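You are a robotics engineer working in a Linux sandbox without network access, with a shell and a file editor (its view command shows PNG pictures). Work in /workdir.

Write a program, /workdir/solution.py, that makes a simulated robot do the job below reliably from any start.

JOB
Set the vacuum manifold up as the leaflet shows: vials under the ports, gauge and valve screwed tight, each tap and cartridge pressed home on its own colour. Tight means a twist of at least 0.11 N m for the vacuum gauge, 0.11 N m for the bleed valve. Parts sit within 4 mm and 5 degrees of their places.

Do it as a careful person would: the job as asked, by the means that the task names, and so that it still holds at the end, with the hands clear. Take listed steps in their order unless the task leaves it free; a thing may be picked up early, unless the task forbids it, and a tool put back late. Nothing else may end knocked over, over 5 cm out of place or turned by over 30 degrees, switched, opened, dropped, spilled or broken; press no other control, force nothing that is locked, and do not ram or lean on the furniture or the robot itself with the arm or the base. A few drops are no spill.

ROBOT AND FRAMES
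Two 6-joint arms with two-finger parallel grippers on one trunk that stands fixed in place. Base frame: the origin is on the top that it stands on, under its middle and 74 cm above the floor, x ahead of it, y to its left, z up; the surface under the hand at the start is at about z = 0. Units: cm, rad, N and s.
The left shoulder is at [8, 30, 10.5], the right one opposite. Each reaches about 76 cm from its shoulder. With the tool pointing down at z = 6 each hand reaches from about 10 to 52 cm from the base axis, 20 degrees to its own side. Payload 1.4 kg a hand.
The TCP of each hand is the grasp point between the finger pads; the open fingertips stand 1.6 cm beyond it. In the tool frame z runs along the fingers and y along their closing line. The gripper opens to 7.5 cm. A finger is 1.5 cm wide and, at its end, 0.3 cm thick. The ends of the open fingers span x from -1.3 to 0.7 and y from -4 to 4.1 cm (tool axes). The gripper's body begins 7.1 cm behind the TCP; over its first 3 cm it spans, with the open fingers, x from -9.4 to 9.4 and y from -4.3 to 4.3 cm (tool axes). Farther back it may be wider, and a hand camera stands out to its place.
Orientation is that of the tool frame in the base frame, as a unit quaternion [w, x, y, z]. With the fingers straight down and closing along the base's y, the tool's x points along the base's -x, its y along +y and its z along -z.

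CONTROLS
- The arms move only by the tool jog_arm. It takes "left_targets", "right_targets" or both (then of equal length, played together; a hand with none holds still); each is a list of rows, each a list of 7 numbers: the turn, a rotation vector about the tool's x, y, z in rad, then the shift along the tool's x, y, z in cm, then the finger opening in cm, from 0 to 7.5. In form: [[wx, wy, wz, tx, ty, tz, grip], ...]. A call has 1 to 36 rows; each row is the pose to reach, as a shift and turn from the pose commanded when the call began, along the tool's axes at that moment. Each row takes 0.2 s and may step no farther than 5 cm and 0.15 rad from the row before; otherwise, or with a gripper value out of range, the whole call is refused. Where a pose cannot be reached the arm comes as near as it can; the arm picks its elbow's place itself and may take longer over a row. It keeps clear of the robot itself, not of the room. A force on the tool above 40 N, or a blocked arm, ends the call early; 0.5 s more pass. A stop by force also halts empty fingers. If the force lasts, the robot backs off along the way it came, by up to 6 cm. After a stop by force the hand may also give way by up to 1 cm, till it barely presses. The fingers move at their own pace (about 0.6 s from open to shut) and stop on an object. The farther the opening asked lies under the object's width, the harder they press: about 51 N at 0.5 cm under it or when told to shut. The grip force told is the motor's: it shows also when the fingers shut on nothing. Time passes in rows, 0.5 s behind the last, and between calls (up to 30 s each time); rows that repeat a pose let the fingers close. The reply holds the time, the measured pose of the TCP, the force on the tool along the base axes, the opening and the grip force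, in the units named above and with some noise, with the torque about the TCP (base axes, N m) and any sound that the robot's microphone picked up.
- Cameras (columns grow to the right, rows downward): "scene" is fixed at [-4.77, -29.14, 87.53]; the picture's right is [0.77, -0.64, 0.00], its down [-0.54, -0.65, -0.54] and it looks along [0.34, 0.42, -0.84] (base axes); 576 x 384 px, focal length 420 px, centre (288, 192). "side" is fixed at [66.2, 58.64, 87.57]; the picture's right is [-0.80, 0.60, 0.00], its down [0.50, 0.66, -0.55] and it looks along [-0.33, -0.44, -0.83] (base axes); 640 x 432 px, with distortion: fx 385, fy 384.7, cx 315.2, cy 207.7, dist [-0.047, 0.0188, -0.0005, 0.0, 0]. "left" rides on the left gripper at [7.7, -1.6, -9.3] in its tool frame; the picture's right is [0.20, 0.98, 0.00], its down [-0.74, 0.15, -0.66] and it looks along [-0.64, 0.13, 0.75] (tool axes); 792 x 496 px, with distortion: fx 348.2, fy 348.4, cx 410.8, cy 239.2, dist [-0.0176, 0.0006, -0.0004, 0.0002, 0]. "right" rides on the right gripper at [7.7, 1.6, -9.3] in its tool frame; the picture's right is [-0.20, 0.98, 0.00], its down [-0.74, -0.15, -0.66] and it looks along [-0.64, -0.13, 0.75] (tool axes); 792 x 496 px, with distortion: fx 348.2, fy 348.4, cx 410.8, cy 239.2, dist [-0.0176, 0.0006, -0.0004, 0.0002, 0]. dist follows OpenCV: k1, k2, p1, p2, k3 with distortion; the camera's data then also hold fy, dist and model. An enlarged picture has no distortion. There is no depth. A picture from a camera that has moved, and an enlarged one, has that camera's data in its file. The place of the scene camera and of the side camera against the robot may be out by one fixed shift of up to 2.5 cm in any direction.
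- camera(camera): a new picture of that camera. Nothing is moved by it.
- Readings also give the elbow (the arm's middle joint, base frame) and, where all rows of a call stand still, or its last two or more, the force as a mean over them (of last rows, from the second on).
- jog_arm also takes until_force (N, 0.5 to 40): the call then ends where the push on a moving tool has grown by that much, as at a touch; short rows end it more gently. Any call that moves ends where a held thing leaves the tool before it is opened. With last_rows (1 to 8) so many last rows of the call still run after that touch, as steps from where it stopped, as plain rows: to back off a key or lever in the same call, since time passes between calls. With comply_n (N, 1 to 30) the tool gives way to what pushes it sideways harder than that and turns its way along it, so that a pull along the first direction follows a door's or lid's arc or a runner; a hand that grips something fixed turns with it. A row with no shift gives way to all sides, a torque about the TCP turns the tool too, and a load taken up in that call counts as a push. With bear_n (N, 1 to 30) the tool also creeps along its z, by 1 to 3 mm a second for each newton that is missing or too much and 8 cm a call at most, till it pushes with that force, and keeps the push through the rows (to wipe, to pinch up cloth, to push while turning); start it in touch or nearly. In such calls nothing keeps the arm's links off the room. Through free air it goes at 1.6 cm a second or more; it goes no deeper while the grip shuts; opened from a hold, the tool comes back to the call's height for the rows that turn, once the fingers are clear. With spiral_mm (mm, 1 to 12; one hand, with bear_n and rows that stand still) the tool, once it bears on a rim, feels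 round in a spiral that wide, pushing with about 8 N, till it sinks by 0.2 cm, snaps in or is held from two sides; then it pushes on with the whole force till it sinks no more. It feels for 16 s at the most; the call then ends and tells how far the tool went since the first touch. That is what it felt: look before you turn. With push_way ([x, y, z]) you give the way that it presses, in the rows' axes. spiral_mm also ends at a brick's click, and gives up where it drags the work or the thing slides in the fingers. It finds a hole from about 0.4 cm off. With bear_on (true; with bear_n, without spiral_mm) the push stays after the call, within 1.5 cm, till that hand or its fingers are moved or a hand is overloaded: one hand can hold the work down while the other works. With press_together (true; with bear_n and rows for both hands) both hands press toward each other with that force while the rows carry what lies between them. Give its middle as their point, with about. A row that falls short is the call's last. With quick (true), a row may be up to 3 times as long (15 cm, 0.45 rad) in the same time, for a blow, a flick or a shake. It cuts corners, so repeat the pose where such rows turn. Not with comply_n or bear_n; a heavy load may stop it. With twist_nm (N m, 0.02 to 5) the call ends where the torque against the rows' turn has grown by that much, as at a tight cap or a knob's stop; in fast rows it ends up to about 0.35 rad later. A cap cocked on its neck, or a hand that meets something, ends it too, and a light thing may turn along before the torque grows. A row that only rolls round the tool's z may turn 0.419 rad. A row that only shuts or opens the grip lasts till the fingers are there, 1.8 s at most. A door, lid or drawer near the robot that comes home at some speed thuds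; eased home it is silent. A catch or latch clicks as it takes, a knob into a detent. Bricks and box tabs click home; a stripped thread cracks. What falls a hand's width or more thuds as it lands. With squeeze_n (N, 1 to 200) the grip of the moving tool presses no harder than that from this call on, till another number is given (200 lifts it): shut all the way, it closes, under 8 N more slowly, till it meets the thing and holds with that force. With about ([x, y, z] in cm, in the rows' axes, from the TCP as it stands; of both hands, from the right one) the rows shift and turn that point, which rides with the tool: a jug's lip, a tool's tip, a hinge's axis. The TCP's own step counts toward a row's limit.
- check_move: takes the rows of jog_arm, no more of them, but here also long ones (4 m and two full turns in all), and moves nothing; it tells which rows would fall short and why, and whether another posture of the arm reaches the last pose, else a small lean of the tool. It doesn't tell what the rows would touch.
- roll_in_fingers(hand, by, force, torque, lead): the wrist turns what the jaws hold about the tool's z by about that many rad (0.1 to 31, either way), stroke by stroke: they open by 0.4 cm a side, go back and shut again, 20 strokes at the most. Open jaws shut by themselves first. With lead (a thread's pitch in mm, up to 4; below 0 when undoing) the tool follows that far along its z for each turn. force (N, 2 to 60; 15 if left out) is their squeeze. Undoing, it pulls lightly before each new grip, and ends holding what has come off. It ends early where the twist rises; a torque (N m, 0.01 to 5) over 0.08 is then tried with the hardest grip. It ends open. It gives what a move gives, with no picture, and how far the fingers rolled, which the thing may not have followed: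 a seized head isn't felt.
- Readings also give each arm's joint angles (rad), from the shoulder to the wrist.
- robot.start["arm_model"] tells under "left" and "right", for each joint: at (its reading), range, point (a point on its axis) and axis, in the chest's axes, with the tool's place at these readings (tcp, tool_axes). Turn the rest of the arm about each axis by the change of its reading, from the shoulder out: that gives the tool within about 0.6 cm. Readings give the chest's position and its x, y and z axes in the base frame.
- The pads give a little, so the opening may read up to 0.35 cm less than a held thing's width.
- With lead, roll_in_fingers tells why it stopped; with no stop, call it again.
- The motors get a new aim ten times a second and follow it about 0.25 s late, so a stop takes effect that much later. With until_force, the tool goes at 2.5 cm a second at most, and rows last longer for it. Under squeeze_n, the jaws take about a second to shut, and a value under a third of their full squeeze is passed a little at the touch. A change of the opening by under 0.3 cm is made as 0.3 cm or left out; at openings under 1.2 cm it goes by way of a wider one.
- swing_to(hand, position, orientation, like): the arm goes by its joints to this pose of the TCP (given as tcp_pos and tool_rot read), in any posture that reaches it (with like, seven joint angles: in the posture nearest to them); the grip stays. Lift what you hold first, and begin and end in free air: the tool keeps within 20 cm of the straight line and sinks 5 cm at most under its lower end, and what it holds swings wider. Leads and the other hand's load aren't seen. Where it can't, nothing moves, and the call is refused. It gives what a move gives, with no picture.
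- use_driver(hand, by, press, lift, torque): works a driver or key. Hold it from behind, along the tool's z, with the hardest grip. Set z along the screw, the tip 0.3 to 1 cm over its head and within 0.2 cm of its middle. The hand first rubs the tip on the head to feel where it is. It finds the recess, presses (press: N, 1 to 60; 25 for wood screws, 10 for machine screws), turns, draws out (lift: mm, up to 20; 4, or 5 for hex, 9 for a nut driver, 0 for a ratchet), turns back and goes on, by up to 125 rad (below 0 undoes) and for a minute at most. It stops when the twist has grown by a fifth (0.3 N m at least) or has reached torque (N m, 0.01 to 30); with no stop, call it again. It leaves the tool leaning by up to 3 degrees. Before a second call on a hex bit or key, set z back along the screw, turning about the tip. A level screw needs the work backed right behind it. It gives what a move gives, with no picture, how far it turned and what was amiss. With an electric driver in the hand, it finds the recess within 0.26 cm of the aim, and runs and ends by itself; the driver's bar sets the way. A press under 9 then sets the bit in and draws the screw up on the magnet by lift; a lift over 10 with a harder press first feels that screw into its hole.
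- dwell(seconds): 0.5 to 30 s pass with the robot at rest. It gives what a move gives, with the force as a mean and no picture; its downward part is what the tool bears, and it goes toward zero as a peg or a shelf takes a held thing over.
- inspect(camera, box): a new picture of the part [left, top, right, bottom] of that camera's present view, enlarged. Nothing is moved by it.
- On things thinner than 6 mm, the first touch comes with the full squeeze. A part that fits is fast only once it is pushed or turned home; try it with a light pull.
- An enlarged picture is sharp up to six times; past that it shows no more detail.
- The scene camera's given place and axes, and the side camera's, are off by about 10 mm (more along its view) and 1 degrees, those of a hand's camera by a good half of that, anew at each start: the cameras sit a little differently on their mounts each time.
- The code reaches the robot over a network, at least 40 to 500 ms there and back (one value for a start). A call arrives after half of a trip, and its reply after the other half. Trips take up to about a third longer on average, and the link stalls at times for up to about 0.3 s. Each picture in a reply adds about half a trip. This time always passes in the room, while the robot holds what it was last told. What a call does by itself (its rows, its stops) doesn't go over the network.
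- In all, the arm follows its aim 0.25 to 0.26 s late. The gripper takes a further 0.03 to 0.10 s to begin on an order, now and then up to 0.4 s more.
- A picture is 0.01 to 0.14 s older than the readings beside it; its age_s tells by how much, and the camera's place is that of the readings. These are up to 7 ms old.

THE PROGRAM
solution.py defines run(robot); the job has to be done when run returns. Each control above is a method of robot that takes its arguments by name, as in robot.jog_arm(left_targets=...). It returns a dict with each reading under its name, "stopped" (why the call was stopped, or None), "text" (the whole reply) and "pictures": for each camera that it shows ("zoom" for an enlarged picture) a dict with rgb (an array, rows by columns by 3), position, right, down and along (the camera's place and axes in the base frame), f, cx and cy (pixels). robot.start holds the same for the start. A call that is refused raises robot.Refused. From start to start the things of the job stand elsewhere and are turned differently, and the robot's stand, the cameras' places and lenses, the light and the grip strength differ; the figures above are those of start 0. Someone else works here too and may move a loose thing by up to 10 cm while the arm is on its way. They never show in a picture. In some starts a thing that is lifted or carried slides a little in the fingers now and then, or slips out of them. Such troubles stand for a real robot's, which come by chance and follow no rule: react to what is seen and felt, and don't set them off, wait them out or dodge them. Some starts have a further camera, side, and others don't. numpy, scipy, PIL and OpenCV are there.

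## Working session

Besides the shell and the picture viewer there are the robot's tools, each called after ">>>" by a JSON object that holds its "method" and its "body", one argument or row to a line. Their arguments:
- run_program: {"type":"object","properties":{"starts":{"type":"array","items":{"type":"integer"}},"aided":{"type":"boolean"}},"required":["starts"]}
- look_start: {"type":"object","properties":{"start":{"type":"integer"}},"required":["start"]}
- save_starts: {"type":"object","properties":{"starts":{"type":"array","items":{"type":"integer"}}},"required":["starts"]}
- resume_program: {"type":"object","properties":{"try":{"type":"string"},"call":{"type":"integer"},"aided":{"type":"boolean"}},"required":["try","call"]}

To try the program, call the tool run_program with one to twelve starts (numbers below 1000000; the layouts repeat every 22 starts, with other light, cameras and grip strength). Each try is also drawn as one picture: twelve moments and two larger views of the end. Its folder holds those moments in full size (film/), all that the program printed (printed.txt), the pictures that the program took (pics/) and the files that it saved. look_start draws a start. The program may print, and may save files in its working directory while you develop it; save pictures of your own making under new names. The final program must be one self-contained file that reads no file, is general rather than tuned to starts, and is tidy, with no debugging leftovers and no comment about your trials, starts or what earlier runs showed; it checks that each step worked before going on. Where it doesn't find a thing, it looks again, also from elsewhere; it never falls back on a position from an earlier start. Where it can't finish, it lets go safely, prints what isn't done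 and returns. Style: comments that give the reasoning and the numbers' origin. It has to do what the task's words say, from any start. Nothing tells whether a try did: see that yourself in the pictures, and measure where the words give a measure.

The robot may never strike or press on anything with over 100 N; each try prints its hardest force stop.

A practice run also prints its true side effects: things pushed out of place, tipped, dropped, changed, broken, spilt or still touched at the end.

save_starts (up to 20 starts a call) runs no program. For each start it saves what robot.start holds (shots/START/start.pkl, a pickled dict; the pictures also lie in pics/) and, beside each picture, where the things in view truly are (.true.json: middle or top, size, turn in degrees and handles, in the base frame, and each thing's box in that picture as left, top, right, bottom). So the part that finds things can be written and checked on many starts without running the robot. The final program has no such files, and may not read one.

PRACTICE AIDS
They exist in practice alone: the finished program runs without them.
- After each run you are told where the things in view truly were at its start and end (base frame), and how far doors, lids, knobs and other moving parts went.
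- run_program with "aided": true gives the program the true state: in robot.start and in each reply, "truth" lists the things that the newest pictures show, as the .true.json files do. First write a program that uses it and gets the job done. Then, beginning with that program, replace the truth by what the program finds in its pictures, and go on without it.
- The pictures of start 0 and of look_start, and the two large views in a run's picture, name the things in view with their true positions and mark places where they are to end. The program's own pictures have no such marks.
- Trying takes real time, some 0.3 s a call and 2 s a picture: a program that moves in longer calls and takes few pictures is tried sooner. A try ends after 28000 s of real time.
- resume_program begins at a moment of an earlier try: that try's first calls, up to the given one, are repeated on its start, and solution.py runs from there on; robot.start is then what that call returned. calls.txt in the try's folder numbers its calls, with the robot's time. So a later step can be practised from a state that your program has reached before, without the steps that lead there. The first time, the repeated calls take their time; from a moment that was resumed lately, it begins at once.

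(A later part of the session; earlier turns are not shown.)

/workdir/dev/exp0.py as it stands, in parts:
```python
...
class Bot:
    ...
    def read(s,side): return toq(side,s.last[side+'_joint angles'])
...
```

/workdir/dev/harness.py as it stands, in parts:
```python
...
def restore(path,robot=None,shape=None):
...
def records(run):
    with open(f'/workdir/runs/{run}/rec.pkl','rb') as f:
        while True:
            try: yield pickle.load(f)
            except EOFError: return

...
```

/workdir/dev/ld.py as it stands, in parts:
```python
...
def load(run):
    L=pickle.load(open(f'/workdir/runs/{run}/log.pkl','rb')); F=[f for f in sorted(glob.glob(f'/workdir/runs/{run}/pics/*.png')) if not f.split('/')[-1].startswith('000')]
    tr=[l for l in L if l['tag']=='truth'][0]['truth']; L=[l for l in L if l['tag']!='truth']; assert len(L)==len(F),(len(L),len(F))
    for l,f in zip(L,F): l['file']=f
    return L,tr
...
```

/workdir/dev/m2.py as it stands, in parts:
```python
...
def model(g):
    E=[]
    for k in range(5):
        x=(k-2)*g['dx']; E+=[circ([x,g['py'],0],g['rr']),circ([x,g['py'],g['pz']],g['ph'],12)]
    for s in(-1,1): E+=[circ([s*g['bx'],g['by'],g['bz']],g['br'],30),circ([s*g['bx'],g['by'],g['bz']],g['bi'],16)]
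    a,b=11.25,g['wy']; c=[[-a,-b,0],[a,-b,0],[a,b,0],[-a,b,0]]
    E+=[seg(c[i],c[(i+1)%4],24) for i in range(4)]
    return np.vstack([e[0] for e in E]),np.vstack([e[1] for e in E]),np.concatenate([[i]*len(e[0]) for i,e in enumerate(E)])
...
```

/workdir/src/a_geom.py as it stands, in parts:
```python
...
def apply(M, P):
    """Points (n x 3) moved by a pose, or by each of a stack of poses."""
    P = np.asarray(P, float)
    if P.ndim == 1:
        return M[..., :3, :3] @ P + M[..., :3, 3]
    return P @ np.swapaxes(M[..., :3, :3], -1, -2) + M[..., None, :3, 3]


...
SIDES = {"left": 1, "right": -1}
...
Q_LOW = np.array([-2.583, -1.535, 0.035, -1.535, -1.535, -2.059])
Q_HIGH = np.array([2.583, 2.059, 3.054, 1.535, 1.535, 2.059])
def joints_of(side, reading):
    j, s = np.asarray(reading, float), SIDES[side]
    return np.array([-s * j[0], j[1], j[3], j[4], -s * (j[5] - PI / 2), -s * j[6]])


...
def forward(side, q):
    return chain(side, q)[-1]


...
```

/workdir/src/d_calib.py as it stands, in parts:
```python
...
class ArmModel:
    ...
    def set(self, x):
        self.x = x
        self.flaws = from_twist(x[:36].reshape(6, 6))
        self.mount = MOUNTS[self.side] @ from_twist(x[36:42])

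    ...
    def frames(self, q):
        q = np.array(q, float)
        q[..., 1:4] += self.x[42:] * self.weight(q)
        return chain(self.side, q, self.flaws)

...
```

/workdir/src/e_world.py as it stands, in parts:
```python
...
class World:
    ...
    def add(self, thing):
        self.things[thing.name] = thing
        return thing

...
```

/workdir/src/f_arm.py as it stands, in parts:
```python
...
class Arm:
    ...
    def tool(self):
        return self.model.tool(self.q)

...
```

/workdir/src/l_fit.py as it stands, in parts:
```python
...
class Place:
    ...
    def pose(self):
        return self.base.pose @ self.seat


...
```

```bash
cd /workdir; cat src/g_plan.py
```

```text
from f_arm import *  #dev


# ======================================================================================
# Ways through the air
# ======================================================================================

AIR, HEADROOM = 1.5, 9.5        # gap kept on the way; height kept, so that a vial that was moved is still cleared
RANDOM = np.random.default_rng(0)


def carried(arm):
    if arm.load is None:
        return None
    return np.c_[apply(inv(arm.load.grip), arm.load.balls[:, :3]), arm.load.balls[:, 3]]


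def distances(side, Q):
    """Way (cm) of the hand's outer points from each posture to the next."""
    P = apply(forward(side, Q), [[0, 0, 4], [10, 0, -11], [-9, 0, -8]])
    return norm(np.diff(P, axis=0), axis=2).max(1)


def between(side, a, b, step=1.5):
    rough = a + np.outer(np.linspace(0, 1, 9), b - a)
    return a + np.outer(np.linspace(0, 1, int(8 * distances(side, rough).max() / step) + 2), b - a)


def freedom(world, arm, Q, opening):
    gap, low = world.room(arm, Q, opening, AIR, load=carried(arm))
    return np.stack([gap, np.minimum(low, HEADROOM)], 1)


def route(world, arm, start, goal, opening):
    """Postures from start to goal that keep clear. Near its ends a way may be as tight as these are.
    Where the straight way is blocked, two random trees grow from the ends till they meet."""
    ends = freedom(world, arm, np.array([start, goal]), opening)
    at_ends = forward(arm.side, np.array([start, goal]))[:, :3, 3]
    size = np.array([1.5, 1.5, 1.2, 0.8, 0.8, 0.6])         # how much each joint moves the hand

    def advance(a, b, margin):
        """The way from a to b, and how many of its postures are clear."""
        Q = between(arm.side, a, b)
        tools = forward(arm.side, Q)
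        away = norm(tools[:, None, :3, 3] - at_ends, axis=2)
        need = (ends - [0.05, 0.3] + np.maximum(away - 2, 0)[..., None] * [0.08, 0.25] * margin).min(1)
        clear = (freedom(world, arm, Q, opening) >= np.minimum(need, margin * np.array([AIR, HEADROOM])) - 0.01).all(1)
        again, reach = inverse(arm.side, tools)     # the robot is told poses, so each must give its posture back
        clear &= (np.abs(again - Q).max(1) < 0.01) & (reach > -0.03)
        return Q, np.argmin(np.r_[True, clear[1:], False])

    def linked(a, b, margin):
        Q, count = advance(a, b, margin)
        return count == len(Q)

    if linked(start, goal, 1):
        return between(arm.side, start, goal)
    trees = [[[start]], [[goal]]]       # each node is kept as the whole way to it
    for n in range(500):
        margin = 1 if n < 120 else 0.5
        near, far = trees[n % 2], trees[1 - n % 2]
        # Most free ways have the arm raised.
        aim = start + RANDOM.uniform() * (goal - start) + RANDOM.normal([0, -0.4, -0.1, -0.1, 0, 0], 0.25 + n / 600)
        way = min(near, key=lambda way: norm((way[-1] - aim) * size)) if n % 3 else near[RANDOM.integers(len(near))]
        Q, count = advance(way[-1], np.clip(aim, Q_LOW + 0.05, Q_HIGH - 0.05), margin)
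        if count < 3:
            continue
        near.append(way + [Q[min(count, 14) - 1]])
        back = min(far, key=lambda way: norm((way[-1] - near[-1][-1]) * size))
        if linked(near[-1][-1], back[-1], margin):
            stops = (near[-1] + back[::-1])[::1 - 2 * (n % 2)]
            way = [0]
            while way[-1] < len(stops) - 1:         # skip the stops that are not needed
                way.append(next((k for k in range(len(stops) - 1, way[-1] + 1, -1)
                                 if linked(stops[way[-1]], stops[k], margin)), way[-1] + 1))
            return np.vstack([between(arm.side, stops[i], stops[j]) for i, j in zip(way, way[1:])])
    raise NoWay(f"no free way for the {arm.side} arm")


def column(world, arm, M, opening, way=EZ):
    """Postures from the tool pose M straight up (or along way), till the hand is in free air or can go no farther."""
    Q, reach = arm.model.solve(shift(np.outer(np.arange(0, 16, 0.7), way)) @ M)
    gap, low = freedom(world, arm, Q, opening).T
    worse = (reach < min(0.03, reach[0] - 0.001)) | (gap < min(gap[0] - 0.15, 0.3))
    done = (gap >= AIR) & (low >= HEADROOM)
    return Q[:min(np.argmax(np.r_[worse, True]), np.argmax(np.r_[done, True]) + 1)]


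def paced(side, Q, speed):
    """The rows (0.2 s each) that run through Q at speed cm a row, with a soft start and end."""
    way = np.r_[0, np.cumsum(np.maximum(distances(side, Q), 22 * np.abs(np.diff(Q, axis=0)).max(1)))]
    marks = [0.0]
    while marks[-1] < way[-1]:
        marks.append(marks[-1] + min(speed, 0.7 + 0.6 * marks[-1], 0.5 + 0.35 * (way[-1] - marks[-1])))
    return np.stack([np.interp(marks[1:] or [0], way, q) for q in Q.T], 1)


def travel(world, arm, M, opening=None, way=EZ):
    """Rise, cross over and come down (against way) to the tool pose M. An empty hand sets its opening aloft."""
    opening = opening if arm.load is None else None
    widest = max(arm.opening, opening or 0)
    up, down = column(world, arm, arm.tool, arm.opening), column(world, arm, M, opening or arm.opening, way)[::-1]
    across = route(world, arm, up[-1], down[0], widest)
    if opening is not None and abs(opening - arm.grip) > 0.25:
        if len(up) > 1:
            arm.follow(paced(arm.side, up, 3))
        up, arm.grip = up[-1:], float(opening)
    arm.follow(paced(arm.side, np.vstack([up, across, down]), 3.6))


def glide(world, arm, M, speed=2.0):
    """Go straight to a tool pose near by if that way is no tighter than its ends, else travel there."""
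    Q = arm.line(M, 0.7)
    gap, low = freedom(world, arm, np.vstack([arm.q, Q]), arm.grip).T
    if gap.min() < min(gap[0], gap[-1], 0.6) - 0.1 or low.min() < min(low[0], low[-1]) - 0.3 or len(Q) > 30 \
            or np.abs(np.diff(np.vstack([arm.q, Q]), axis=0)).max() > 0.25:
        return travel(world, arm, M)
    arm.follow(paced(arm.side, np.vstack([arm.q, Q]), speed))


# ======================================================================================
# Grips. A grip is the tool's pose in the thing's frame. Round parts take it from any side.
# ======================================================================================

# For each kind: the radius where it is held, heights for grips from the side and from the top, the squeeze (N).
# The deeper grips from the top are there because an upright hand reaches only 15 to 17 cm high.
HOLDS = {"tap": (0.56, [2.8, 3.05, 3.25], [2.9, 1.9], 45), "cartridge": (0.8, [2.8, 3.8, 4.8, 5.8], [], 45),
         "vial": (0.8, [4.0, 5.5, 6.8], [6.7, 5.9], 18), "valve": (1.32, [2.35], [2.1, 1.0], 45),
         "gauge": (2.085, [2.4], [2.1, 1.0], 45), "rack": (None, [], [7.2, 5.9], 50), "cover": (None, [], [4.5], 50),
         "tank": (None, [], [TANK_TOP - 0.9], 50)}
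# Where else a part can be taken to get it out of a corner: waists (radius, height), and its length.
MAKESHIFTS = {"tap": ([(0.18, 0.05)], 3.58), "cartridge": ([(0.2, 0.05), (0.8, 1.7), (0.8, 6.4)], None),
              "vial": ([(0.8, 1.2), (0.8, 2.5)], None), "valve": ([(0.75, 0.75)], 3.17), "gauge": ([(0.75, 0.75)], 3.3)}
PAD_END = np.array([[0.74, 1.15], [0.6, TIP], [-0.3, TIP], [-0.54, 1.07], [-1.35, 0.1]])      # x, z


def leaning_grip(slant, flip, height, pad):
    """The tool leans by slant from the part's axis toward its x. pad: the pads' point (x, z) on that axis."""
    sin, cos = np.sin(slant), np.cos(slant)
    return frame([-sin, 0, -cos], flip * np.array([-cos, 0, sin]), [0, 0, height]) @ shift(-pad[0], 0, -pad[1])


class Grips:
    """Some grips, each with its pose, the width between the jaws, its cost and how far it leans from the axis."""

    def __init__(self, rows, is_round):
        self.poses, self.widths, self.costs, self.slants = (np.array(v) for v in zip(*rows))
        self.turns = turn(EZ, np.arange(24 if is_round else 1) * PI / 12)


def side_grip(slant, flip, height, past):
    """A grip from the side in which the fingers reach past the part's axis by just so much."""
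    inward, pad = np.array([flip * np.cos(slant), np.sin(slant)]), np.array([0.1, 0.9])
    return leaning_grip(slant, flip, height, pad + ((PAD_END @ inward).max() - past - pad @ inward) * inward)


def grips_for(kind):
    radius, sides, tops, _ = HOLDS[kind]
    rows = []
    for flip in (1, -1):
        if kind == "tank":      # by the middle of a wall
            rows += [(turn(EZ, k * PI / 2) @ shift(0, TANK_HALF[1 - k % 2] - TANK_WALL / 2, 0) @ leaning_grip(slant, flip, tops[0], (0, 0.3)),
                      TANK_WALL, slant, slant) for k in range(4) for slant in np.radians([0, 15, 30])]
            continue
        if radius is None:
            half, y = (2.02, 1.28) if kind == "rack" else (2.48, 1.8)
            rows += [(flat(0, y, k * PI / 2) @ leaning_grip(slant, flip, h, (0, 0.3)),
                      2 * half + 0.25 if k % 2 else 1.1, slant + 1.5 * (k % 2), slant)
                     for k in range(4) for slant in np.radians([0, 10, 20, 30, 40]) for h in tops]
            # Flat grips, high on the handle, reach a plate that someone has pushed far off.
            rows += [(flat(0, y, k * PI / 2) @ leaning_grip(slant, flip, tops[0] + 0.6, (0, 0.6)),
                      2 * half + 0.25 if k % 2 else 1.1, 3 + slant, slant) for k in range(4) for slant in np.radians([48, 56, 64, 72])]
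            continue
        for slant in np.radians([0, 10, 20, 30]):
            # A deep grip that leans meets the axis farther up the pads, at the part's top.
            rows += [(leaning_grip(slant, flip, tops[0], (0.1 - 0.35 * depth, 0.65 - depth)), 2 * radius, 0.2 * depth, slant)
                     for depth in tops[0] - np.array(tops)] if tops else []
        deepest = min(radius - 0.17, 1.0)       # the bench under a lying part stops the fingers
        for slant in np.radians([42, 48, 55, 61, 68, 78, 90, 105, 120, 135]):
            end_on = kind == "tap" and slant < 1        # the hand's camera then looks along it, and tells little
            rows += [(side_grip(slant, flip, h, past), 2 * radius, 0.5 / past - 0.3 + 0.6 * end_on, slant)
                     for past in (deepest, deepest - 0.15 * (1 + (radius > 1))) for h in sides]
        waists, length = MAKESHIFTS[kind]
        rows += [(side_grip(slant, flip, h, past), 2 * r, 1.2 + 0.5 / past, slant)
                 for r, h in waists for slant in np.radians([60, 75, 90, 105, 120]) for past in (deepest, 0.3)]
        if length:      # from end to end
            rows += [(shift(0, 0, length / 2) @ turn(EX, PI / 2) @ side_grip(PI / 2, flip, 0, deepest), length, 2, PI / 2)]
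        if kind in BOSSES:      # for one that stands on its head
            rows += [(leaning_grip(slant, flip, 2.2, (0.1, 0.75)), 2 * radius, 2, slant) for slant in np.radians([128, 135, 142])]
    return Grips(rows, radius is not None)


GRIPS = {kind: grips_for(kind) for kind in HOLDS}


def present_grip(thing):
    """The grip that a thing is held in, turned about its axis so that it compares with those of GRIPS."""
    M, is_round = thing.grip, HOLDS[thing.kind][0] is not None
    M = turn(EZ, np.arctan2(M[0, 1], M[1, 1]) * is_round) @ M
    return Grips([(M, thing.width, 0, angle_between(M[:3, 2], -EZ))], is_round)


class Options:
    """For each grip of a thing at M: the cost of its best side, the tool's pose and the opening for it, and the grip.

    The arm must reach there and lift higher. A hand that takes the thing has the thing in its way too.
    askew: let the open hand stand turned and shifted against a light part, which the jaws square up as they shut.
    """

    def __init__(self, world, arm, thing, M, taking, lift, wanted=True, extra=None, askew=False):
        held = thing.holder is arm and not taking
        grips = present_grip(thing) if held else GRIPS[thing.kind]
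        count = len(grips.poses)
        self.cost, self.opening = np.full(count, np.inf), np.zeros(count)
        self.tool, self.grip = np.zeros((2, count, 4, 4))
        style, side = (k.ravel() for k in np.meshgrid(np.flatnonzero(np.ones(count) * wanted), np.arange(len(grips.turns))))
        level = np.arctan2(M[2, 1], M[2, 0]) if len(grips.turns) > 1 else 0     # a lying part's side that is up
        local = turn(EZ, level) @ grips.turns[side] @ grips.poses[style]
        tools = M @ local
        lean = np.abs(tools[:, 2, 1])       # of the closing line: jaws that lean press a lying part aside
        keep = np.flatnonzero((tools[:, 2, 2] < (-0.6 if askew else 0.05)) & (lean < 0.45))
        draw = np.random.default_rng(0)     # the same tries each time, so that what was planned is found again
        keep = draw.choice(keep, 2500) if askew and len(keep) else keep
        style, local, tools, cost = style[keep], local[keep], tools[keep], 4 * lean[keep]
        if askew:
            yaw, aside, roll = draw.uniform(-0.55, 0.55, (3, len(keep)))
            about, roll = shift(tools[:, :3, 3]), 0.5 * roll * np.abs(local[:, 2, 1])       # a roll is for grips on the ends
            tools = shift(aside[:, None] * tools[:, :3, 1] * [1, 1, 0]) @ about @ turn(EZ, yaw) @ inv(about) @ tools @ turn(EX, roll)
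            cost += 1 + 3 * np.abs(yaw) + 2 * np.abs(aside) + 4 * np.abs(roll)
        keep = inverse(arm.side, tools)[1] > -0.1
        style, local, tools, cost = style[keep], local[keep], tools[keep], cost[keep]
        if not len(style):
            return
        Q, reach = arm.model.solve(tools, 2)
        reach = np.minimum(reach, arm.model.solve(shift(0, 0, lift) @ tools, 1)[1] + 0.03)
        # A grip that is only planned had better leave some margin, as the real one will be a little off it.
        cost += np.where(reach > 0.03, 0.12 / np.clip(reach, 0.04, 0.4) + 5 * (reach < 0.07) * (not held), np.inf)
        cost += 12 * np.maximum(-SIDES[arm.side] * Q[:, 0] - 1.45, 0)      # swung in farther, the arm is caught behind the trunk
        cost += 0 if extra is None else extra(tools, Q)
        for hand, tried in thing.failed:        # what has gone wrong once is not tried in just the same way
            cost += 2 * (hand == arm.side) * (norm(to_twist(inv(tried) @ tools) * [8, 8, 8, 1, 1, 1], axis=1) < 2.5)
        width, gap, opening = grips.widths[style], np.full(len(style), -1.0), np.zeros(len(style))
        own = thing.shape.placed(M) if taking else []
        for w in np.unique(width):
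            k = np.flatnonzero(np.isfinite(cost) & (width == w))
            balls = hand_balls(arm.side, round(w, 1))
            k = k[(apply(tools[k], balls[:, :3])[..., 2] - balls[:, 3]).min(1) > 0.05]
            if taking and len(k):       # the shut jaws must bear on nothing but the part's waist
                k = k[room_between(thing.shape.solids, apply(local[k], balls[:, :3]), balls[:, 3], 0.1) > -0.1]
            for spare in (0.25, 0.4, 0.6, 0.9, 1.4)[:4 + askew] if taking else (0.45,):
                if not len(k):
                    break
                outer, low = world.room(arm, Q[k], w + 2 * spare, 0.8, [thing, *world.arms.values()])
                balls = hand_balls(arm.side, round(w + 2 * spare, 1))
                inner = room_between(own, apply(tools[k], balls[:, :3]), balls[:, 3], 0.8)
                now = np.minimum(inner, outer)
                better = (now > gap[k]) & (low > 0.06)
                gap[k[better]], opening[k[better]] = now[better], w + 2 * spare
                k = k[(outer > inner) & (low > 0.06)]       # these may gain by a wider opening
        # If nothing else is left, a finger may graze something: the arm is soft, and a light part gives way.
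        cost += np.where(gap > (-0.05 if held else -0.12 if askew else 0.06),
                         0.4 / (np.maximum(gap, 0) + 0.04) - 60 * np.minimum(gap, 0), np.inf)
        for k in np.argsort(-cost):
            n = style[k]
            self.cost[n], self.tool[n], self.opening[n], self.grip[n] = cost[k], tools[k], opening[k], local[k]
```

```bash
cd /workdir; cat dev/lg.sh; cat dev/t7.py | head -40; grep -n "peck" runs/016_start58/log.txt | awk '{print}' | cut -c1-170 | sed -n 1,200p | grep -n -E "start \[ *-?0\.[3-9]|start \[ *-?[1-9]" | head -30
```

```text
#!/bin/bash
# lg.sh RUN first last : compact log between two call numbers
python3 - "$@" <<'P'
import sys,re
run,a,b=sys.argv[1],int(sys.argv[2]),int(sys.argv[3]); n=0; full=len(sys.argv)>4
txt=open(f'/workdir/runs/{run}/log.txt').read().replace('\n        offset',' offset')
for l in txt.splitlines():
    m=re.match(r'\[(\d+) ',l)
    if m: n=int(m[1])
    if a<=n<=b and ' paint ' not in l:
        l=re.sub(r' c\d+ p\d+\]',']',l); l=re.sub(r' +',' ',l).replace('[ ','[').replace(' ]',']')
        if not full: l=re.sub(r' grip \[.*cam \[[^]]*\]| doubt.*|; the commanded pose.*','',l)
        print(l[:240 if full else 170])
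P
from tv import *
from m_job import *
S=restore('/workdir/runs/016_start58/s909.pkl'); a=S.arms['left']; print(a.q.round(2),[f[:3,3].round(1) for f in a.model.frames(a.q)], a.tool[:3,:3].round(2))
o=S.putting(a,a.load); q=a.model.solve(shift(0,0,1.5)@o.tool[0])[0]; print(o.cost,q.round(2),[f[:3,3].round(1) for f in a.model.frames(q)],o.tool[0][:3,:3].round(2))
print(S.world.room(a,q[None],1.5,5,[a.load,*S.arms.values()]),S.world.room(a,q[None],1.5,5,[*S.world.things.values(),*S.arms.values()]))
print(S.arms['right'].q.round(2),[f[:3,3].round(1) for f in S.arms['right'].model.frames(S.arms['right'].q)])
```

```bash
cd /workdir; cat dev/harness.py; cat dev/all2.sh; sed -n 1,200p dev/r2.py | head -90
```

```text
import sys,os,time,pickle,glob,traceback
sys.path[:0]=['/workdir/src','/workdir/dev']
import numpy as np,cv2
np.set_printoptions(precision=2,suppress=True,linewidth=190)
import b_vision
_log=[None]; STATE=dict(clock=0,calls=0,pics=0,until=2700,short=False)
def log(*a):
    if _log[0] is None: _log[0]=open('log.txt','a',buffering=1) if 'runs' in os.getcwd() else sys.stdout
    print(f"[{STATE['calls']} t{STATE['clock']:.0f} c{time.process_time():.0f} p{STATE['pics']}]",*a,file=_log[0])
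class Tap:
    def __init__(s,r): s.r=r; s.start=r.start; s.Refused=r.Refused; s.rec=[]
    def __getattr__(s,n):
        def call(**k):
            STATE['calls']+=1; o=getattr(s.r,n)(**k); STATE['clock']=o.get('clock',STATE['clock'])
            if o.get('text') and any(w in o['text'] for w in('leant','sound','heard','click','thud','crack','short by')): log('SAID',said(None,o))
            for p in o.get('pictures',{}).values(): STATE['pics']+=1; p['id']=(os.getcwd(),STATE['pics'])
            if 'runs' in os.getcwd():
                with open('rec.pkl','ab') as f: pickle.dump((STATE['calls'],n,k,{a:b for a,b in o.items() if a not in('pictures','truth')},STATE.get('tag'),{x:a.aim for x,a in STATE.get('arms',{}).items()}),f)
            if o.get('stopped'): log('STOPPED',n,o['stopped'])
            if 'truth' in o: STATE['truth']=o['truth']
            return o
        return call
_init=b_vision.Picture.__init__
def init(s,data,*a): _init(s,data,*a); s.id=data.get('id')
b_vision.Picture.__init__=init
def getstate(s):
    d=dict(s.__dict__)
    if d.get('id'): d.pop('rgb',None)
    for k in('evidence','depth'): d.pop(k,None)
    return d
def getattr_(s,n):
    if n=='rgb':
        f=sorted((x for x in glob.glob(f'{s.id[0]}/pics/*.png') if not x.split('/')[-1].startswith('000')),key=lambda x:int(x.split('/')[-1].split('_')[0])); s.rgb=cv2.imread(f[s.id[1]-1])[...,::-1].copy(); return s.rgb
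    raise AttributeError(n)
b_vision.Picture.__getstate__=getstate; b_vision.Picture.__getattr__=getattr_
class P(pickle.Pickler):
    def persistent_id(s,o):
        if isinstance(o,Tap): return 'robot'
        if isinstance(o,b_vision.Shape): return 'shape'
def save(job,name):
    with open(name+'.pkl','wb') as f: P(f).dump(job)
def restore(path,robot=None,shape=None):
    class U(pickle.Unpickler):
        def persistent_load(s,i): return robot if i=='robot' else None
    job=U(open(path,'rb')).load()
    import c_shapes as C
    for t in job.world.things.values():
        f=getattr(C,t.kind+'_shape',None)
        if not hasattr(t,'last_pose'): t.last_pose=t.pose if t.pose is not None or getattr(t,'last_seen',None) is None else C.shift(t.last_seen)
        t.snaps=getattr(t,'snaps',0)
        if f: t.shape=f(C.COLOURS[t.colour]) if t.colour else f(); t.pose=t.pose; t.__dict__.pop('balls',None)
    import f_arm
    job.sounds=getattr(job,'sounds',None) or f_arm.Sounds()
    for a in job.arms.values(): a.sounds=job.sounds; a.mate=job.arms['left' if a.side=='right' else 'right']
    for t in job.world.things.values(): t.cleared=getattr(t,'cleared',0)
    job.tank_is_settled=getattr(job,'tank_is_settled',True); job.manifold_is_fresh=getattr(job,'manifold_is_fresh',False)
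    return job

def trace(tag,picture,*items):
    if 'runs' in os.getcwd():
        with open('trace.pkl','ab') as f: pickle.dump((STATE['calls'],tag,picture.__getstate__()|dict(robot=None),[(t.name,M) for t,M in items]),f)
def truth(name):
    for t in STATE.get('truth',()):
        if all(w in t.get('name','') for w in name.split() if not w.isdigit()): yield {k:v for k,v in t.items() if k not in('box','size','handles')}
def tw(v): return np.r_[np.degrees(v[:3]).round(1),v[3:].round(2)]
def said(arm,reply=None):
    import re
    return re.sub(r'\b(left|right)_[a-z_ ]+: *(\[[^\]]*\]|[-\d.]+)|chest \w+: *\[.*\]|clock: [\d.]+|\s+',' ',re.sub(r'\w+ joints allow a turn.*?\]','',(reply or arm.reply).get('text',''))).replace('  ','').strip()

def records(run):
    with open(f'/workdir/runs/{run}/rec.pkl','rb') as f:
        while True:
            try: yield pickle.load(f)
            except EOFError: return

def revive(path,robot):
    import m_job as J
    S=restore(path,robot); old=S.arms
    S.world.arms=S.arms={side:J.Arm(robot,a.model,S.sounds) for side,a in old.items()}
    for side,a in S.arms.items():
        o=old[side]; a.grip,a.load,a.way,a.q=o.grip,o.load,o.way,a.read-J.PLAY*o.way
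        if hasattr(o,'lag'): a.lag,a.lag_doubt,a.aim,a.adrift=o.lag,o.lag_doubt,o.aim,o.adrift
        else: a.aim,a.adrift=o.aim,o.adrift
        if a.load is not None: a.load.holder=a
        a.mate=S.arms['left' if side=='right' else 'right']
        a.parked=getattr(o,'parked',a.parked)
    for t in S.world.things.values(): t.misses=getattr(t,'misses',0); t.presses=getattr(t,'presses',0); t.regrips=getattr(t,'regrips',0); t.last_seen=getattr(t,'last_seen',None)
    STATE['pics']=len(robot.start.get('pictures',{})); S.make_places(); STATE['calls']=int(path.split('/s')[-1][:-4])
    return S
#!/bin/bash
L="${@:-$(seq 0 21)}"
echo $L | tr ' ' '\n' | xargs -P2 -I{} sh -c 'python r2.py {} > /tmp/r2_{}.txt 2>&1'
for n in $L; do echo "== $n: $(grep -c '\] stage' /tmp/r2_$n.txt) stages; $(tail -1 /tmp/r2_$n.txt | cut -c1-150)"; grep "TROUBLE" /tmp/r2_$n.txt | cut -d']' -f2 | sort | uniq -c | sort -rn | head -4 | cut -c1-120; done
# offline smoke test of the job: stored survey + a fake robot; pictures tell nothing
from fake import *
from sv import *
from m_job import *
import m_job,k_hands; k_hands.paint_on=lambda *a:1
m_job.save=lambda *a:0; STATE.update(until=1e9,short=False)
class F2(Fake):
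    def inspect(s,camera,box):
        r=s.camera(camera); return dict(pictures=dict(zoom=r['pictures'][camera]))
    def jog_arm(s,**k):
        r=Fake.jog_arm(s,**k); side='left' if 'left_targets' in k else 'right'
        if r[side+'_opening']==0: r[side+'_opening']=s.now[side+'_opening']=s.job.now.width
        return r
    def put(s,side,M):
        r=Fake.put(s,side,M)
        if hasattr(s,'job') and s.job.arms[side].load is not None:
            q=inverse(side,M)[0]; q=q-s.job.arms[side].bearing(q); old=s.last.get(side,q); q=np.clip(np.clip(old,q-LAG[:,0],q+LAG[:,0]),Q_LOW,Q_HIGH); s.now[side+'_joint angles']=reading_of(side,q)
        s.last[side]=joints_of(side,s.now[side+'_joint angles']); return dict(s.now)
    last={}
    def roll_in_fingers(s,**k): return dict(s.now)
def make(n,old=None):
    old=old or restore(f'/workdir/dev/sv/{n}.pkl'); F=F2(n); S=Job(Tap(F)); F.job=S; S.survey=S.eyes.survey=old.survey; S.calibrating=False
    for s,a in S.arms.items(): a.model=old.survey.arms[s]; a.anchor(old.arms[s].q)
    for k,t in old.world.things.items(): S.world.things[k].pose=t.pose
    for t in S.parts:
        if t.pose is not None: t.pose=shift(0,0,max(KINDS[t.kind].rests[:,1].min()-.08-middle_of(t)[2],0))@t.pose
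    S.unseen.pose=None; S.walls.pose=S.holders.pose
    S.sought=lambda thing,M,*a:Fit(M,np.eye(6)*1e4,100,.9)
    S.arms["right"].parked[0] = np.interp(S.walls.pose[1, 3], [-35, -27, -10], [-1, -0.6, 0])
    grasp=S.grasp
    def t2(arm,thing,*c): S.now=thing; return grasp(arm,thing,*c)
    S.grasp=t2; S.now=S.tank
    def s2(p):
        angle,arm,grip=S.best_stroke(p); log('   strokes',arm.side,round(angle,2),np.degrees(angle_between(grip[:3,2],-EZ)).round())
        tools=shift(p.pose[:3,3])@turn(EZ,[0,-angle/2,-angle])@grip; S.reach(arm,shift(0,0,2.5)@tools[0],6); S.watch(arm,p,tools); p.pose=S.places[p].pose; S.done(p)
    S.screw=s2
    for a in S.arms.values():
        def push(f,*x,a=a):
            if f[0]>2: a.move(shift(0,0,-S.from_seat(a)[2])@a.tool); S.sounds.snaps+=f[0]>20
        a.push=push
    S.seek_manifold=lambda:0
    def seek(p): raise Trouble('not found')
    S.seek=seek
    return S
if __name__=='__main__':
    for n in map(int,sys.argv[1:]): S=make(n); S.work(); S.withdraw(); log('END',[p.name for x in S.steps() for p in x if p not in S.built])
```

```bash
cd /workdir; dev/lg.sh 016_start58 840 915 | cut -c1-150 | head -60; ls runs/016_start58/pics | tail -5; cat dev/pv.py
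```

```text
[840 t1586] measure part [0.95 0.94] cover [0.62 0.47] tap [0.52 0.57] offset [0.21 0.73 0.47] tilt [-1.8 14.3] yaw 94.9
[850 t1598] peck 2 start [-0.05 0.5 -0.21] left [-0.03 0.35 0.77] force [-13. -1.2 3.1]
[852 t1598] measure part [0.38 0.93] cover [0.55 0.] tap [0. 0.4] offset [-0.29 0.62 1.56] tilt [-3.2 16.6] yaw 94.5
[862 t1612] peck 3 start [-0.1 0.64 -0.38] left [0.11 0.69 1.34] force [-13.7 -1.5 4.1]
[864 t1612] measure part [0.93 0.89] cover [0.64 0.5] tap [0.68 0.47] offset [0.45 0.57 0.57] tilt [-2.6 17.2] yaw 95.5
[873 t1623] peck 4 start [-0.02 0.47 -0.14] left [-0.33 0.25 0.97] force [-9.5 -1.6 3.8]
[875 t1623] measure part [0.93 0.49] cover [0.6 0.] tap [0.8 0.35] offset [-0.32 0.17 1.09] tilt [-2.6 12.9] yaw 94.3
[885 t1636] peck 5 start [-0.05 0.61 -0.57] left [0.07 0.44 1.1] force [-12.3 -0.8 3.]
[887 t1636] measure part [0.94 0.55] cover [0.58 0.] tap [0.78 0.32] offset [0.1 0.43 1.12] tilt [-2.7 16.9] yaw 95.0
[897 t1649] peck 6 start [-0.1 0.62 0.01] left [-0.08 0.75 0.57] force [-11.2 -0.6 1.2]
[899 t1649] measure part [0.9 0.54] cover [0.56 0.] tap [1. 0.38] offset [-0.05 0.7 0.6] tilt [-1.6 14.3] yaw 94.8
[906 t1659] peck 7 start [-0.09 0.25 0.05] left [-0.18 0.11 1.06] force [-13.9 -1.7 2.9]
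[908 t1659] measure part [0.68 0.95] cover [0.56 0.] tap [0.76 0.] offset [0.04 0.3 1.21] tilt [-2.6 16.1] yaw 94.4
[909 t1662] TROUBLE the blue cartridge does not go in
[910 t1664] post right stays 418 76 worth 1.26 far 27 up 0.24
[912 t1664] measure part [0.89 0.94] cover [0.49 0.] tap [0.72 0.47] offset [-0.12 0.15 1.58] tilt [0.9 8.1] yaw 93.9
[915 t1666] measure part [0.94 0.97] cover [0.56 0.] tap [0.69 0.44] offset [-0.01 0.62 2.3] tilt [-0.8 11.9] yaw 94.5
984_zoom.png
993_zoom.json
993_zoom.png
994_zoom.json
994_zoom.png
# pv.py RUN:call[:side] ... : sheet of a run's pictures (scene/side from film if call is 'fK')
import sys,glob,cv2,numpy as np,os
ims=[]; cols=int(os.environ.get('COLS',2)); W=int(os.environ.get('W',600))
for a in sys.argv[1:]:
    run,c=a.split(':')[:2]; run=run if '_' in run else sorted(glob.glob(f'/workdir/runs/*_start{run}'))[-1].split('/')[-1]
    f=sorted(glob.glob(f'/workdir/runs/{run}/film/{int(c[1:]):02d}_*.png') if c[0]=='f' else glob.glob(f'/workdir/runs/{run}/pics/{int(c):03d}_*.png'))
    if not f: print('none',a); continue
    im=cv2.imread(f[0]); im=cv2.resize(im,(W,W*5//8),interpolation=cv2.INTER_AREA); cv2.putText(im,run[4:]+' '+os.path.basename(f[0]),(4,16),0,.5,(0,255,255),1,cv2.LINE_AA); ims.append(im)
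while len(ims)%cols: ims.append(np.zeros_like(ims[0]))
os.system('rm -f /workdir/v/a.png'); cv2.imwrite('/workdir/v/a.png',np.vstack([np.hstack(ims[i:i+cols]) for i in range(0,len(ims),cols)]))
```

```bash
cd /workdir; ls runs/016_start58/film; ls runs/016_start58/pics | grep -E "^(8[5-9][0-9])_" | head; dev/lg.sh 016_start58 800 840 | cut -c1-150 | head -30; COLS=2 W=640 python dev/pv.py 58:863 58:864 58:f8 58:f9
```

```text
00_0s.png
01_49s.png
02_112s.png
03_201s.png
04_321s.png
05_459s.png
06_730s.png
07_1009s.png
08_1249s.png
09_1467s.png
10_1806s.png
11_2006s.png
852_zoom.json
852_zoom.png
860_zoom.json
860_zoom.png
866_zoom.json
866_zoom.png
867_zoom.json
867_zoom.png
869_zoom.json
869_zoom.png
[802 t1535] close on [0.16 -0.2 0.33] [-0.08 -0.04 0.08] spare 0.9
[803 t1537] opening 1.43 want 1.6
[805 t1539] in hand 0.9 107 [-0.4 0.4 -0.6 0.15 0.02 0.01] opening 1.43
[808 t1554] post right 432 63 worth 0.89 far 26 up 0.2
[811 t1556] measure part [0.91 0.46] cover [0. 0.57] tap [0.32 0.73] offset [-0.09 0.93 2.2] tilt [-1.5 17.5] yaw 95.7
[814 t1559] measure part [0.7 0.94] cover [0. 0.59] tap [0. 0.72] offset [0.01 1.16 2.06] tilt [-0.5 13.4] yaw 95.1
[817 t1561] measure part [0.5 0.92] cover [0.45 0.51] tap [0.38 0.7] offset [0.02 0.44 2.27] tilt [-0.6 14.9] yaw 94.6
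[826 t1572] peck 0 start [-0.12 0.77 -0.23] left [0.02 0.99 0.2] force [-15.2 -2.1 0.7]
[828 t1572] measure part [0.61 0.93] cover [0.49 0.] tap [0.42 0.43] offset [0.13 1.12 0.68] tilt [-2.1 17.1] yaw 94.6
[838 t1586] peck 1 start [-0.08 0.61 -0.46] left [-0. 0.8 0.89] force [-14.2 -3.8 2.4]
[840 t1586] measure part [0.95 0.94] cover [0.62 0.47] tap [0.52 0.57] offset [0.21 0.73 0.47] tilt [-1.8 14.3] yaw 94.9
none 58:863
none 58:864
```

View /workdir/v/a.png

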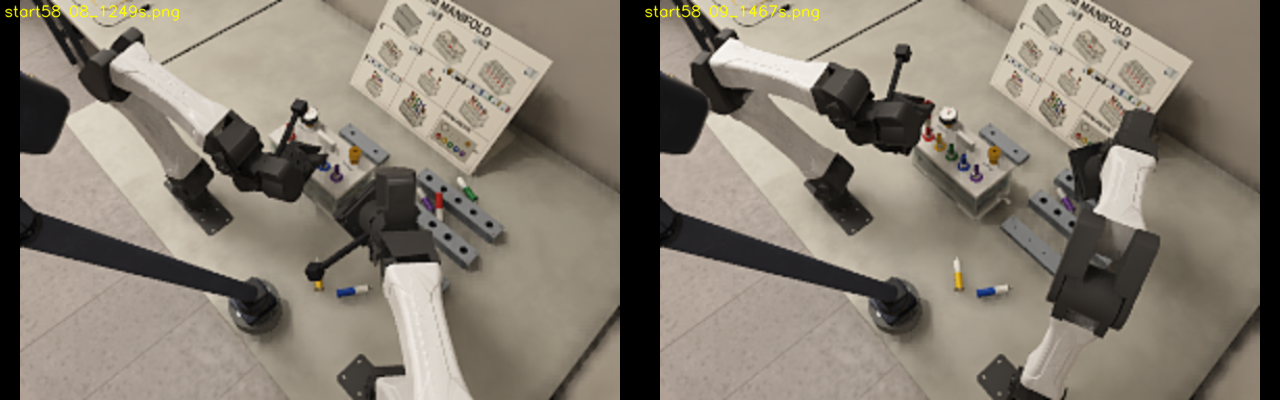

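```bash
cd /workdir/dev; cat > t8.py <<'E'
from harness import *
from m_job import *
S=restore('/workdir/runs/016_start58/s909.pkl')
for c,n,k,o,tag,aims in records('016_start58'):
    if c in (806,807,809,812,815,818,819,820,821,822,823,824,825,826,849,850,905,906) and 'left_joint angles' in o:
        q=joints_of('left',o['left_joint angles'])
        print(c,n,list(k)[:1],q.round(2),np.array(o['left_tcp_pos']),o['left_wrist_force'],o['left_torque'], 'R',joints_of('right',o['right_joint angles']).round(2))
a=S.arms['left']; print(a.aim.round(2),a.read.round(2), Q_LOW,Q_HIGH)
for side in SIDES: print([f[:3,3].round(1) for f in S.arms[side].model.frames(S.arms[side].q)])
print(a.tool[:3,:3].round(2)); print(apply(a.tool,[[9,-2,-11],[-4.4,0,-12],[-9,0,-8],[0,0,-17]]).round(1))
print(S.tank.pose.round(2))
E
python t8.py
```

```text
806 jog_arm ['left_targets'] [-1.42 -0.41  2.4   0.5  -1.29  1.74] [26.19 11.04 24.46] [-4.7, -0.1, 2.2] [-0.3, 0.03, 0.1] R [-0.04 -0.47  1.41  1.19  0.02 -0.01]
807 jog_arm ['left_targets'] [-1.45 -0.31  2.51  0.46 -1.28  1.72] [25.69 10.68 19.24] [-12.4, -1.0, 1.3] [-1.45, 0.09, 0.41] R [-0.04 -0.47  1.41  1.19  0.02 -0.01]
809 jog_arm ['left_targets'] [-1.43 -0.33  2.53  0.42 -1.3   1.69] [25.88 11.58 19.44] [-16.1, -6.5, -1.6] [-1.79, 0.15, 0.39] R [ 0.53  0.4   1.19  0.92 -0.81 -1.19]
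812 jog_arm ['left_targets'] [-1.43 -0.32  2.54  0.44 -1.29  1.72] [25.94 11.57 18.87] [-9.8, 2.5, -3.9] [-1.68, -0.09, 0.43] R [ 0.53  0.4   1.19  0.92 -0.81 -1.19]
815 jog_arm ['left_targets'] [-1.44 -0.31  2.53  0.4  -1.29  1.71] [25.79 10.96 19.02] [-11.9, 1.0, -2.4] [-1.61, 0.08, 0.4] R [ 0.53  0.4   1.19  0.92 -0.81 -1.19]
818 jog_arm ['left_targets'] [-1.44 -0.31  2.54  0.44 -1.28  1.73] [25.71 11.07 18.44] [-4.6, 4.1, -2.8] [-1.22, -0.09, 0.36] R [ 0.53  0.4   1.19  0.92 -0.81 -1.19]
819 swing_to ['hand'] [-1.44 -0.3   2.54  0.46 -1.28  1.7 ] [25.7  11.21 18.43] [-2.6, -3.3, -0.1] [-0.01, -0.02, 0.02] R [ 0.53  0.4   1.19  0.92 -0.81 -1.19]
820 jog_arm ['left_targets'] [-1.44 -0.32  2.55  0.43 -1.28  1.69] [25.69 11.41 18.6 ] [-13.2, -5.6, -1.7] [-1.48, 0.1, 0.33] R [ 0.53  0.4   1.19  0.92 -0.81 -1.19]
821 swing_to ['hand'] [-1.44 -0.32  2.56  0.41 -1.28  1.7 ] [25.65 11.35 18.57] [0.4, -0.4, -2.2] [-0.08, -0.05, -0.01] R [ 0.53  0.4   1.19  0.92 -0.81 -1.19]
822 jog_arm ['left_targets'] [-1.44 -0.32  2.54  0.43 -1.28  1.72] [25.69 11.19 18.66] [-7.7, 3.1, -4.3] [-1.47, -0.03, 0.38] R [ 0.53  0.4   1.19  0.92 -0.81 -1.19]
823 swing_to ['hand'] [-1.44 -0.32  2.54  0.44 -1.28  1.71] [25.68 11.3  18.67] [-2.1, -2.7, -0.2] [0.02, 0.03, 0.0] R [ 0.53  0.4   1.19  0.92 -0.81 -1.19]
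824 jog_arm ['left_targets'] [-1.44 -0.33  2.56  0.4  -1.29  1.72] [25.83 11.47 18.79] [-14.6, -5.2, -1.2] [-1.41, 0.01, 0.45] R [ 0.53  0.4   1.19  0.92 -0.81 -1.19]
825 swing_to ['hand'] [-1.44 -0.32  2.55  0.41 -1.28  1.7 ] [25.79 11.41 18.65] [0.0, -1.4, -1.2] [-0.14, 0.0, -0.05] R [ 0.53  0.4   1.19  0.92 -0.81 -1.19]
826 jog_arm ['left_targets'] [-1.43 -0.28  2.61  0.28 -1.3   1.69] [25.92 11.74 16.89] [-15.2, -2.1, 0.7] [-1.83, 0.17, 0.38] R [ 0.53  0.4   1.19  0.92 -0.81 -1.19]
849 swing_to ['hand'] [-1.45 -0.29  2.52  0.46 -1.28  1.68] [25.6  10.84 18.66] [2.5, 3.2, -1.0] [-0.1, 0.07, -0.04] R [ 0.53  0.4   1.18  0.92 -0.81 -1.2 ]
850 jog_arm ['left_targets'] [-1.45 -0.26  2.59  0.3  -1.32  1.67] [25.57 11.03 17.29] [-13.0, -1.2, 3.1] [-1.68, 0.18, 0.28] R [ 0.54  0.4   1.18  0.92 -0.81 -1.2 ]
905 jog_arm ['left_targets'] [-1.46 -0.28  2.51  0.5  -1.28  1.72] [25.51 10.61 18.57] [-4.8, 1.3, -2.2] [-0.88, -0.11, 0.28] R [ 0.54  0.41  1.18  0.91 -0.81 -1.2 ]
906 jog_arm ['left_targets'] [-1.46 -0.26  2.59  0.3  -1.31  1.68] [25.5  10.93 17.25] [-13.9, -1.7, 2.9] [-1.63, 0.21, 0.24] R [ 0.54  0.41  1.18  0.91 -0.81 -1.2 ]
[-1.44 -0.33  2.53  0.45 -1.27  1.92] [-1.44 -0.32  2.55  0.42 -1.28  1.73] [-2.58 -1.53  0.04 -1.53 -1.53 -2.06] [2.58 2.06 3.05 1.53 1.53 2.06]
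[array([ 6.2, 30.3,  9.8]), array([ 6.5, 28.3,  9.8]), array([ 5.1, 36.6, 34.8]), array([ 8.7, 13.8, 24.6]), array([ 9.2, 11. , 17.7]), array([ 9.1, 11. , 17.7]), array([26.3, 12.5, 17.1])]
[array([  5.8, -30.3,  10.2]), array([  7.5, -29.2,  10.2]), array([ 16.1, -23.5,  34.5]), array([ 36.9, -10.3,  40.1]), array([40.7, -8. , 34.2]), array([40.7, -8. , 34.2]), array([41.9,  4. , 21.9])]
[[ 0.27  0.1   0.96]
 [ 0.24 -0.97  0.03]
 [ 0.93  0.22 -0.28]]
[[17.9 16.3 28.2]
 [13.6 11.1 16.4]
 [16.2 10.1 11. ]
 [10.  12.  21.9]]
[[ 0.05  1.    0.02 28.86]
 [-1.    0.05  0.01 15.34]
 [ 0.01 -0.02  1.   -0.89]
 [ 0.    0.    0.    1.  ]]
```

```bash
cd /workdir/dev; cat > t8.py <<'E'
from harness import *
from m_job import *
rows=[]
for d in sorted(glob.glob('/workdir/runs/01[3-6]_*')):
    run=d.split('/')[-1]
    if not os.path.exists(d+'/rec.pkl'): continue
    for c,n,k,o,tag,aims in records(run):
        for side in SIDES:
            if side+'_targets' in k and side+'_joint angles' in o:
                q=joints_of(side,o[side+'_joint angles']); M=forward(side,q); T=np.array(o[side+'_torque'])
                rows.append((run,c,side,q,T@M[:3,2]))
pickle.dump(rows,open('/tmp/rows.pkl','wb'))
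for side in SIDES:
    Q=np.array([r[3] for r in rows if r[2]==side]); T=np.abs([r[4] for r in rows if r[2]==side])
    for sg in (1,-1):
        print(side,'sign j5',sg,'cols j6*-sg 0.6..2.0; count/bad')
        for a in np.arange(1.0,1.55,0.1):
            print(round(a,1),' '.join('%4d/%-3d'%(m.sum(),(T[m]>0.75).sum()) for b in np.arange(0.6,2.1,0.2) for m in [(sg*Q[:,4]>=a)&(sg*Q[:,4]<a+.1)&(-sg*Q[:,5]>=b)&(-sg*Q[:,5]<b+.2)]))
from collections import Counter
bad=[r for r in rows if abs(r[4])>0.8]
seen={}
for r in bad: seen.setdefault((r[0],r[1]//40,r[2]),[]).append(r)
for k,v in seen.items(): print(k[0],v[0][1],k[2],len(v),v[0][3].round(2),round(v[0][4],1))
E
python t8.py
```

```text
left sign j5 1 cols j6*-sg 0.6..2.0; count/bad
1.0    2/0     15/0      9/0     13/0     10/0     46/0     25/0      0/0  
1.1    0/0      2/0     15/0     44/0      9/0     16/0      3/0      0/0  
1.2    1/0     12/0      0/0      0/0      5/0     25/0      1/0      0/0  
1.3    6/0     37/0      3/0      0/0      0/0      0/0      0/0      0/0  
1.4    0/0      0/0      0/0      0/0      0/0      0/0      0/0      0/0  
1.5    0/0      0/0      0/0      0/0      0/0      0/0      0/0      0/0  
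left sign j5 -1 cols j6*-sg 0.6..2.0; count/bad
1.0    0/0      4/0      0/0     11/0     29/0      4/0     16/0      0/0  
1.1    0/0      6/0      0/0     42/0      7/0      1/0     11/0      0/0  
1.2    0/0      0/0      7/0     15/0      3/0    104/85     7/0      0/0  
1.3    7/0     10/0      3/0      1/0     42/0     38/14    12/0      0/0  
1.4    0/0      0/0      0/0      0/0      0/0      0/0      0/0      0/0  
1.5    0/0      0/0      0/0      0/0      0/0      0/0      0/0      0/0  
right sign j5 1 cols j6*-sg 0.6..2.0; count/bad
1.0    0/0     12/0      0/0      0/0      0/0      2/0      2/0      0/0  
1.1    0/0      1/0      0/0     12/0     13/0     12/0      1/0      0/0  
1.2    0/0      0/0      0/0      0/0      1/0      3/0      0/0      0/0  
1.3    0/0      0/0      0/0      0/0      0/0      1/0      0/0      0/0  
1.4    0/0      0/0      0/0      0/0      0/0      0/0      0/0      0/0  
1.5    0/0      0/0      0/0      0/0      0/0      0/0      0/0      0/0  
right sign j5 -1 cols j6*-sg 0.6..2.0; count/bad
1.0    4/0      3/0      3/0     11/0     47/0     80/0     88/0      9/0  
1.1    1/0      0/0     12/0      5/0      8/0      8/0     26/0      2/0  
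1.2    2/0      1/0      0/0      1/0     13/0      1/0      1/0      0/0  
1.3   13/0      0/0     13/0      5/0     14/0      4/0      8/0      0/0  
1.4    0/0      0/0      0/0      2/0      9/0      0/0      2/0      5/0  
1.5    0/0      0/0      0/0      0/0      0/0      0/0      0/0      0/0  
014_start38 855 right 1 [ 0.68  0.68  1.07  0.9  -0.83 -0.95] 1.3
016_start58 807 left 15 [-1.45 -0.31  2.51  0.46 -1.28  1.72] -1.5
016_start58 841 left 21 [-1.46 -0.31  2.54  0.44 -1.3   1.72] -1.5
016_start58 881 left 19 [-1.44 -0.3   2.55  0.41 -1.26  1.74] -1.4
016_start58 923 left 21 [-1.45 -0.29  2.49  0.54 -1.27  1.72] -0.9
016_start58 962 left 19 [-1.47 -0.28  2.49  0.54 -1.28  1.72] -0.8
016_start58 1000 left 2 [-1.46 -0.23  2.56  0.37 -1.32  1.68] -1.2
016_start61 793 left 1 [-1.3  -0.33  3.   -1.49 -1.35  0.42] 1.6
016_start61 805 left 1 [-1.29 -0.37  2.99 -1.31 -1.39  0.28] 1.0
```

```bash
cd /workdir/dev; cat > t8.py <<'E'
from harness import *
rows=pickle.load(open('/tmp/rows.pkl','rb'))
seen=set()
for run,c,side,q,T in rows:
    s=1 if side=='left' else -1
    d=q[5]+np.sign(q[4])*1.57-0.22*s
    if abs(q[4])>1.22 and abs(d)<0.3 and abs(T)<0.6:
        key=(run,side,c//30)
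        if key not in seen: seen.add(key); print(run,c,side,q.round(2),round(d,2),round(T,2))
E
python t8.py
```

```text
014_start35 150 right [ 2.11 -0.72  2.35  0.92  1.31 -1.62] 0.17 0.16
015_start47 398 right [-0.28 -0.7   2.61  1.22 -1.39  1.61] 0.26 0.06
015_start47 421 right [-0.29 -0.62  2.59  1.33 -1.4   1.42] 0.07 -0.01
015_start48 229 left [-1.09 -0.43  2.74  0.57 -1.33  1.92] 0.13 0.12
015_start48 240 left [-1.09 -0.42  2.79  0.55 -1.3   1.9 ] 0.11 0.1
015_start49 195 right [ 0.68  0.68  1.46  1.45 -1.38  1.07] -0.28 0.01
015_start49 210 right [ 0.67  0.7   1.51  1.33 -1.36  1.13] -0.22 0.07
015_start51 707 left [ 0.03  0.16  2.09  0.8   1.23 -1.62] -0.27 -0.15
015_start51 720 left [ 0.03  0.15  2.06  0.9   1.26 -1.58] -0.23 -0.04
015_start55 428 left [-1.44 -0.44  2.45  0.79 -1.28  1.78] -0.01 -0.12
015_start55 450 left [-1.45 -0.4   2.52  0.69 -1.33  1.76] -0.03 0.06
015_start55 482 left [-1.45 -0.41  2.45  0.8  -1.31  1.75] -0.04 -0.03
015_start55 510 left [-1.43 -0.3   2.36  1.01 -1.31  1.53] -0.26 0.07
015_start55 540 left [-1.44 -0.3   2.36  0.99 -1.32  1.52] -0.27 0.02
016_start58 806 left [-1.42 -0.41  2.4   0.5  -1.29  1.74] -0.05 -0.32
016_start58 966 left [-1.47 -0.28  2.49  0.55 -1.27  1.74] -0.05 -0.58
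016_start62 283 right [-0.07  0.14  2.03  1.09 -1.24  1.22] -0.13 -0.02
016_start66 569 right [ 0.73  0.64  1.38  1.15 -1.24  1.57] 0.22 0.01
016_start66 573 right [ 0.72  0.65  1.38  1.16 -1.26  1.53] 0.18 0.01
```

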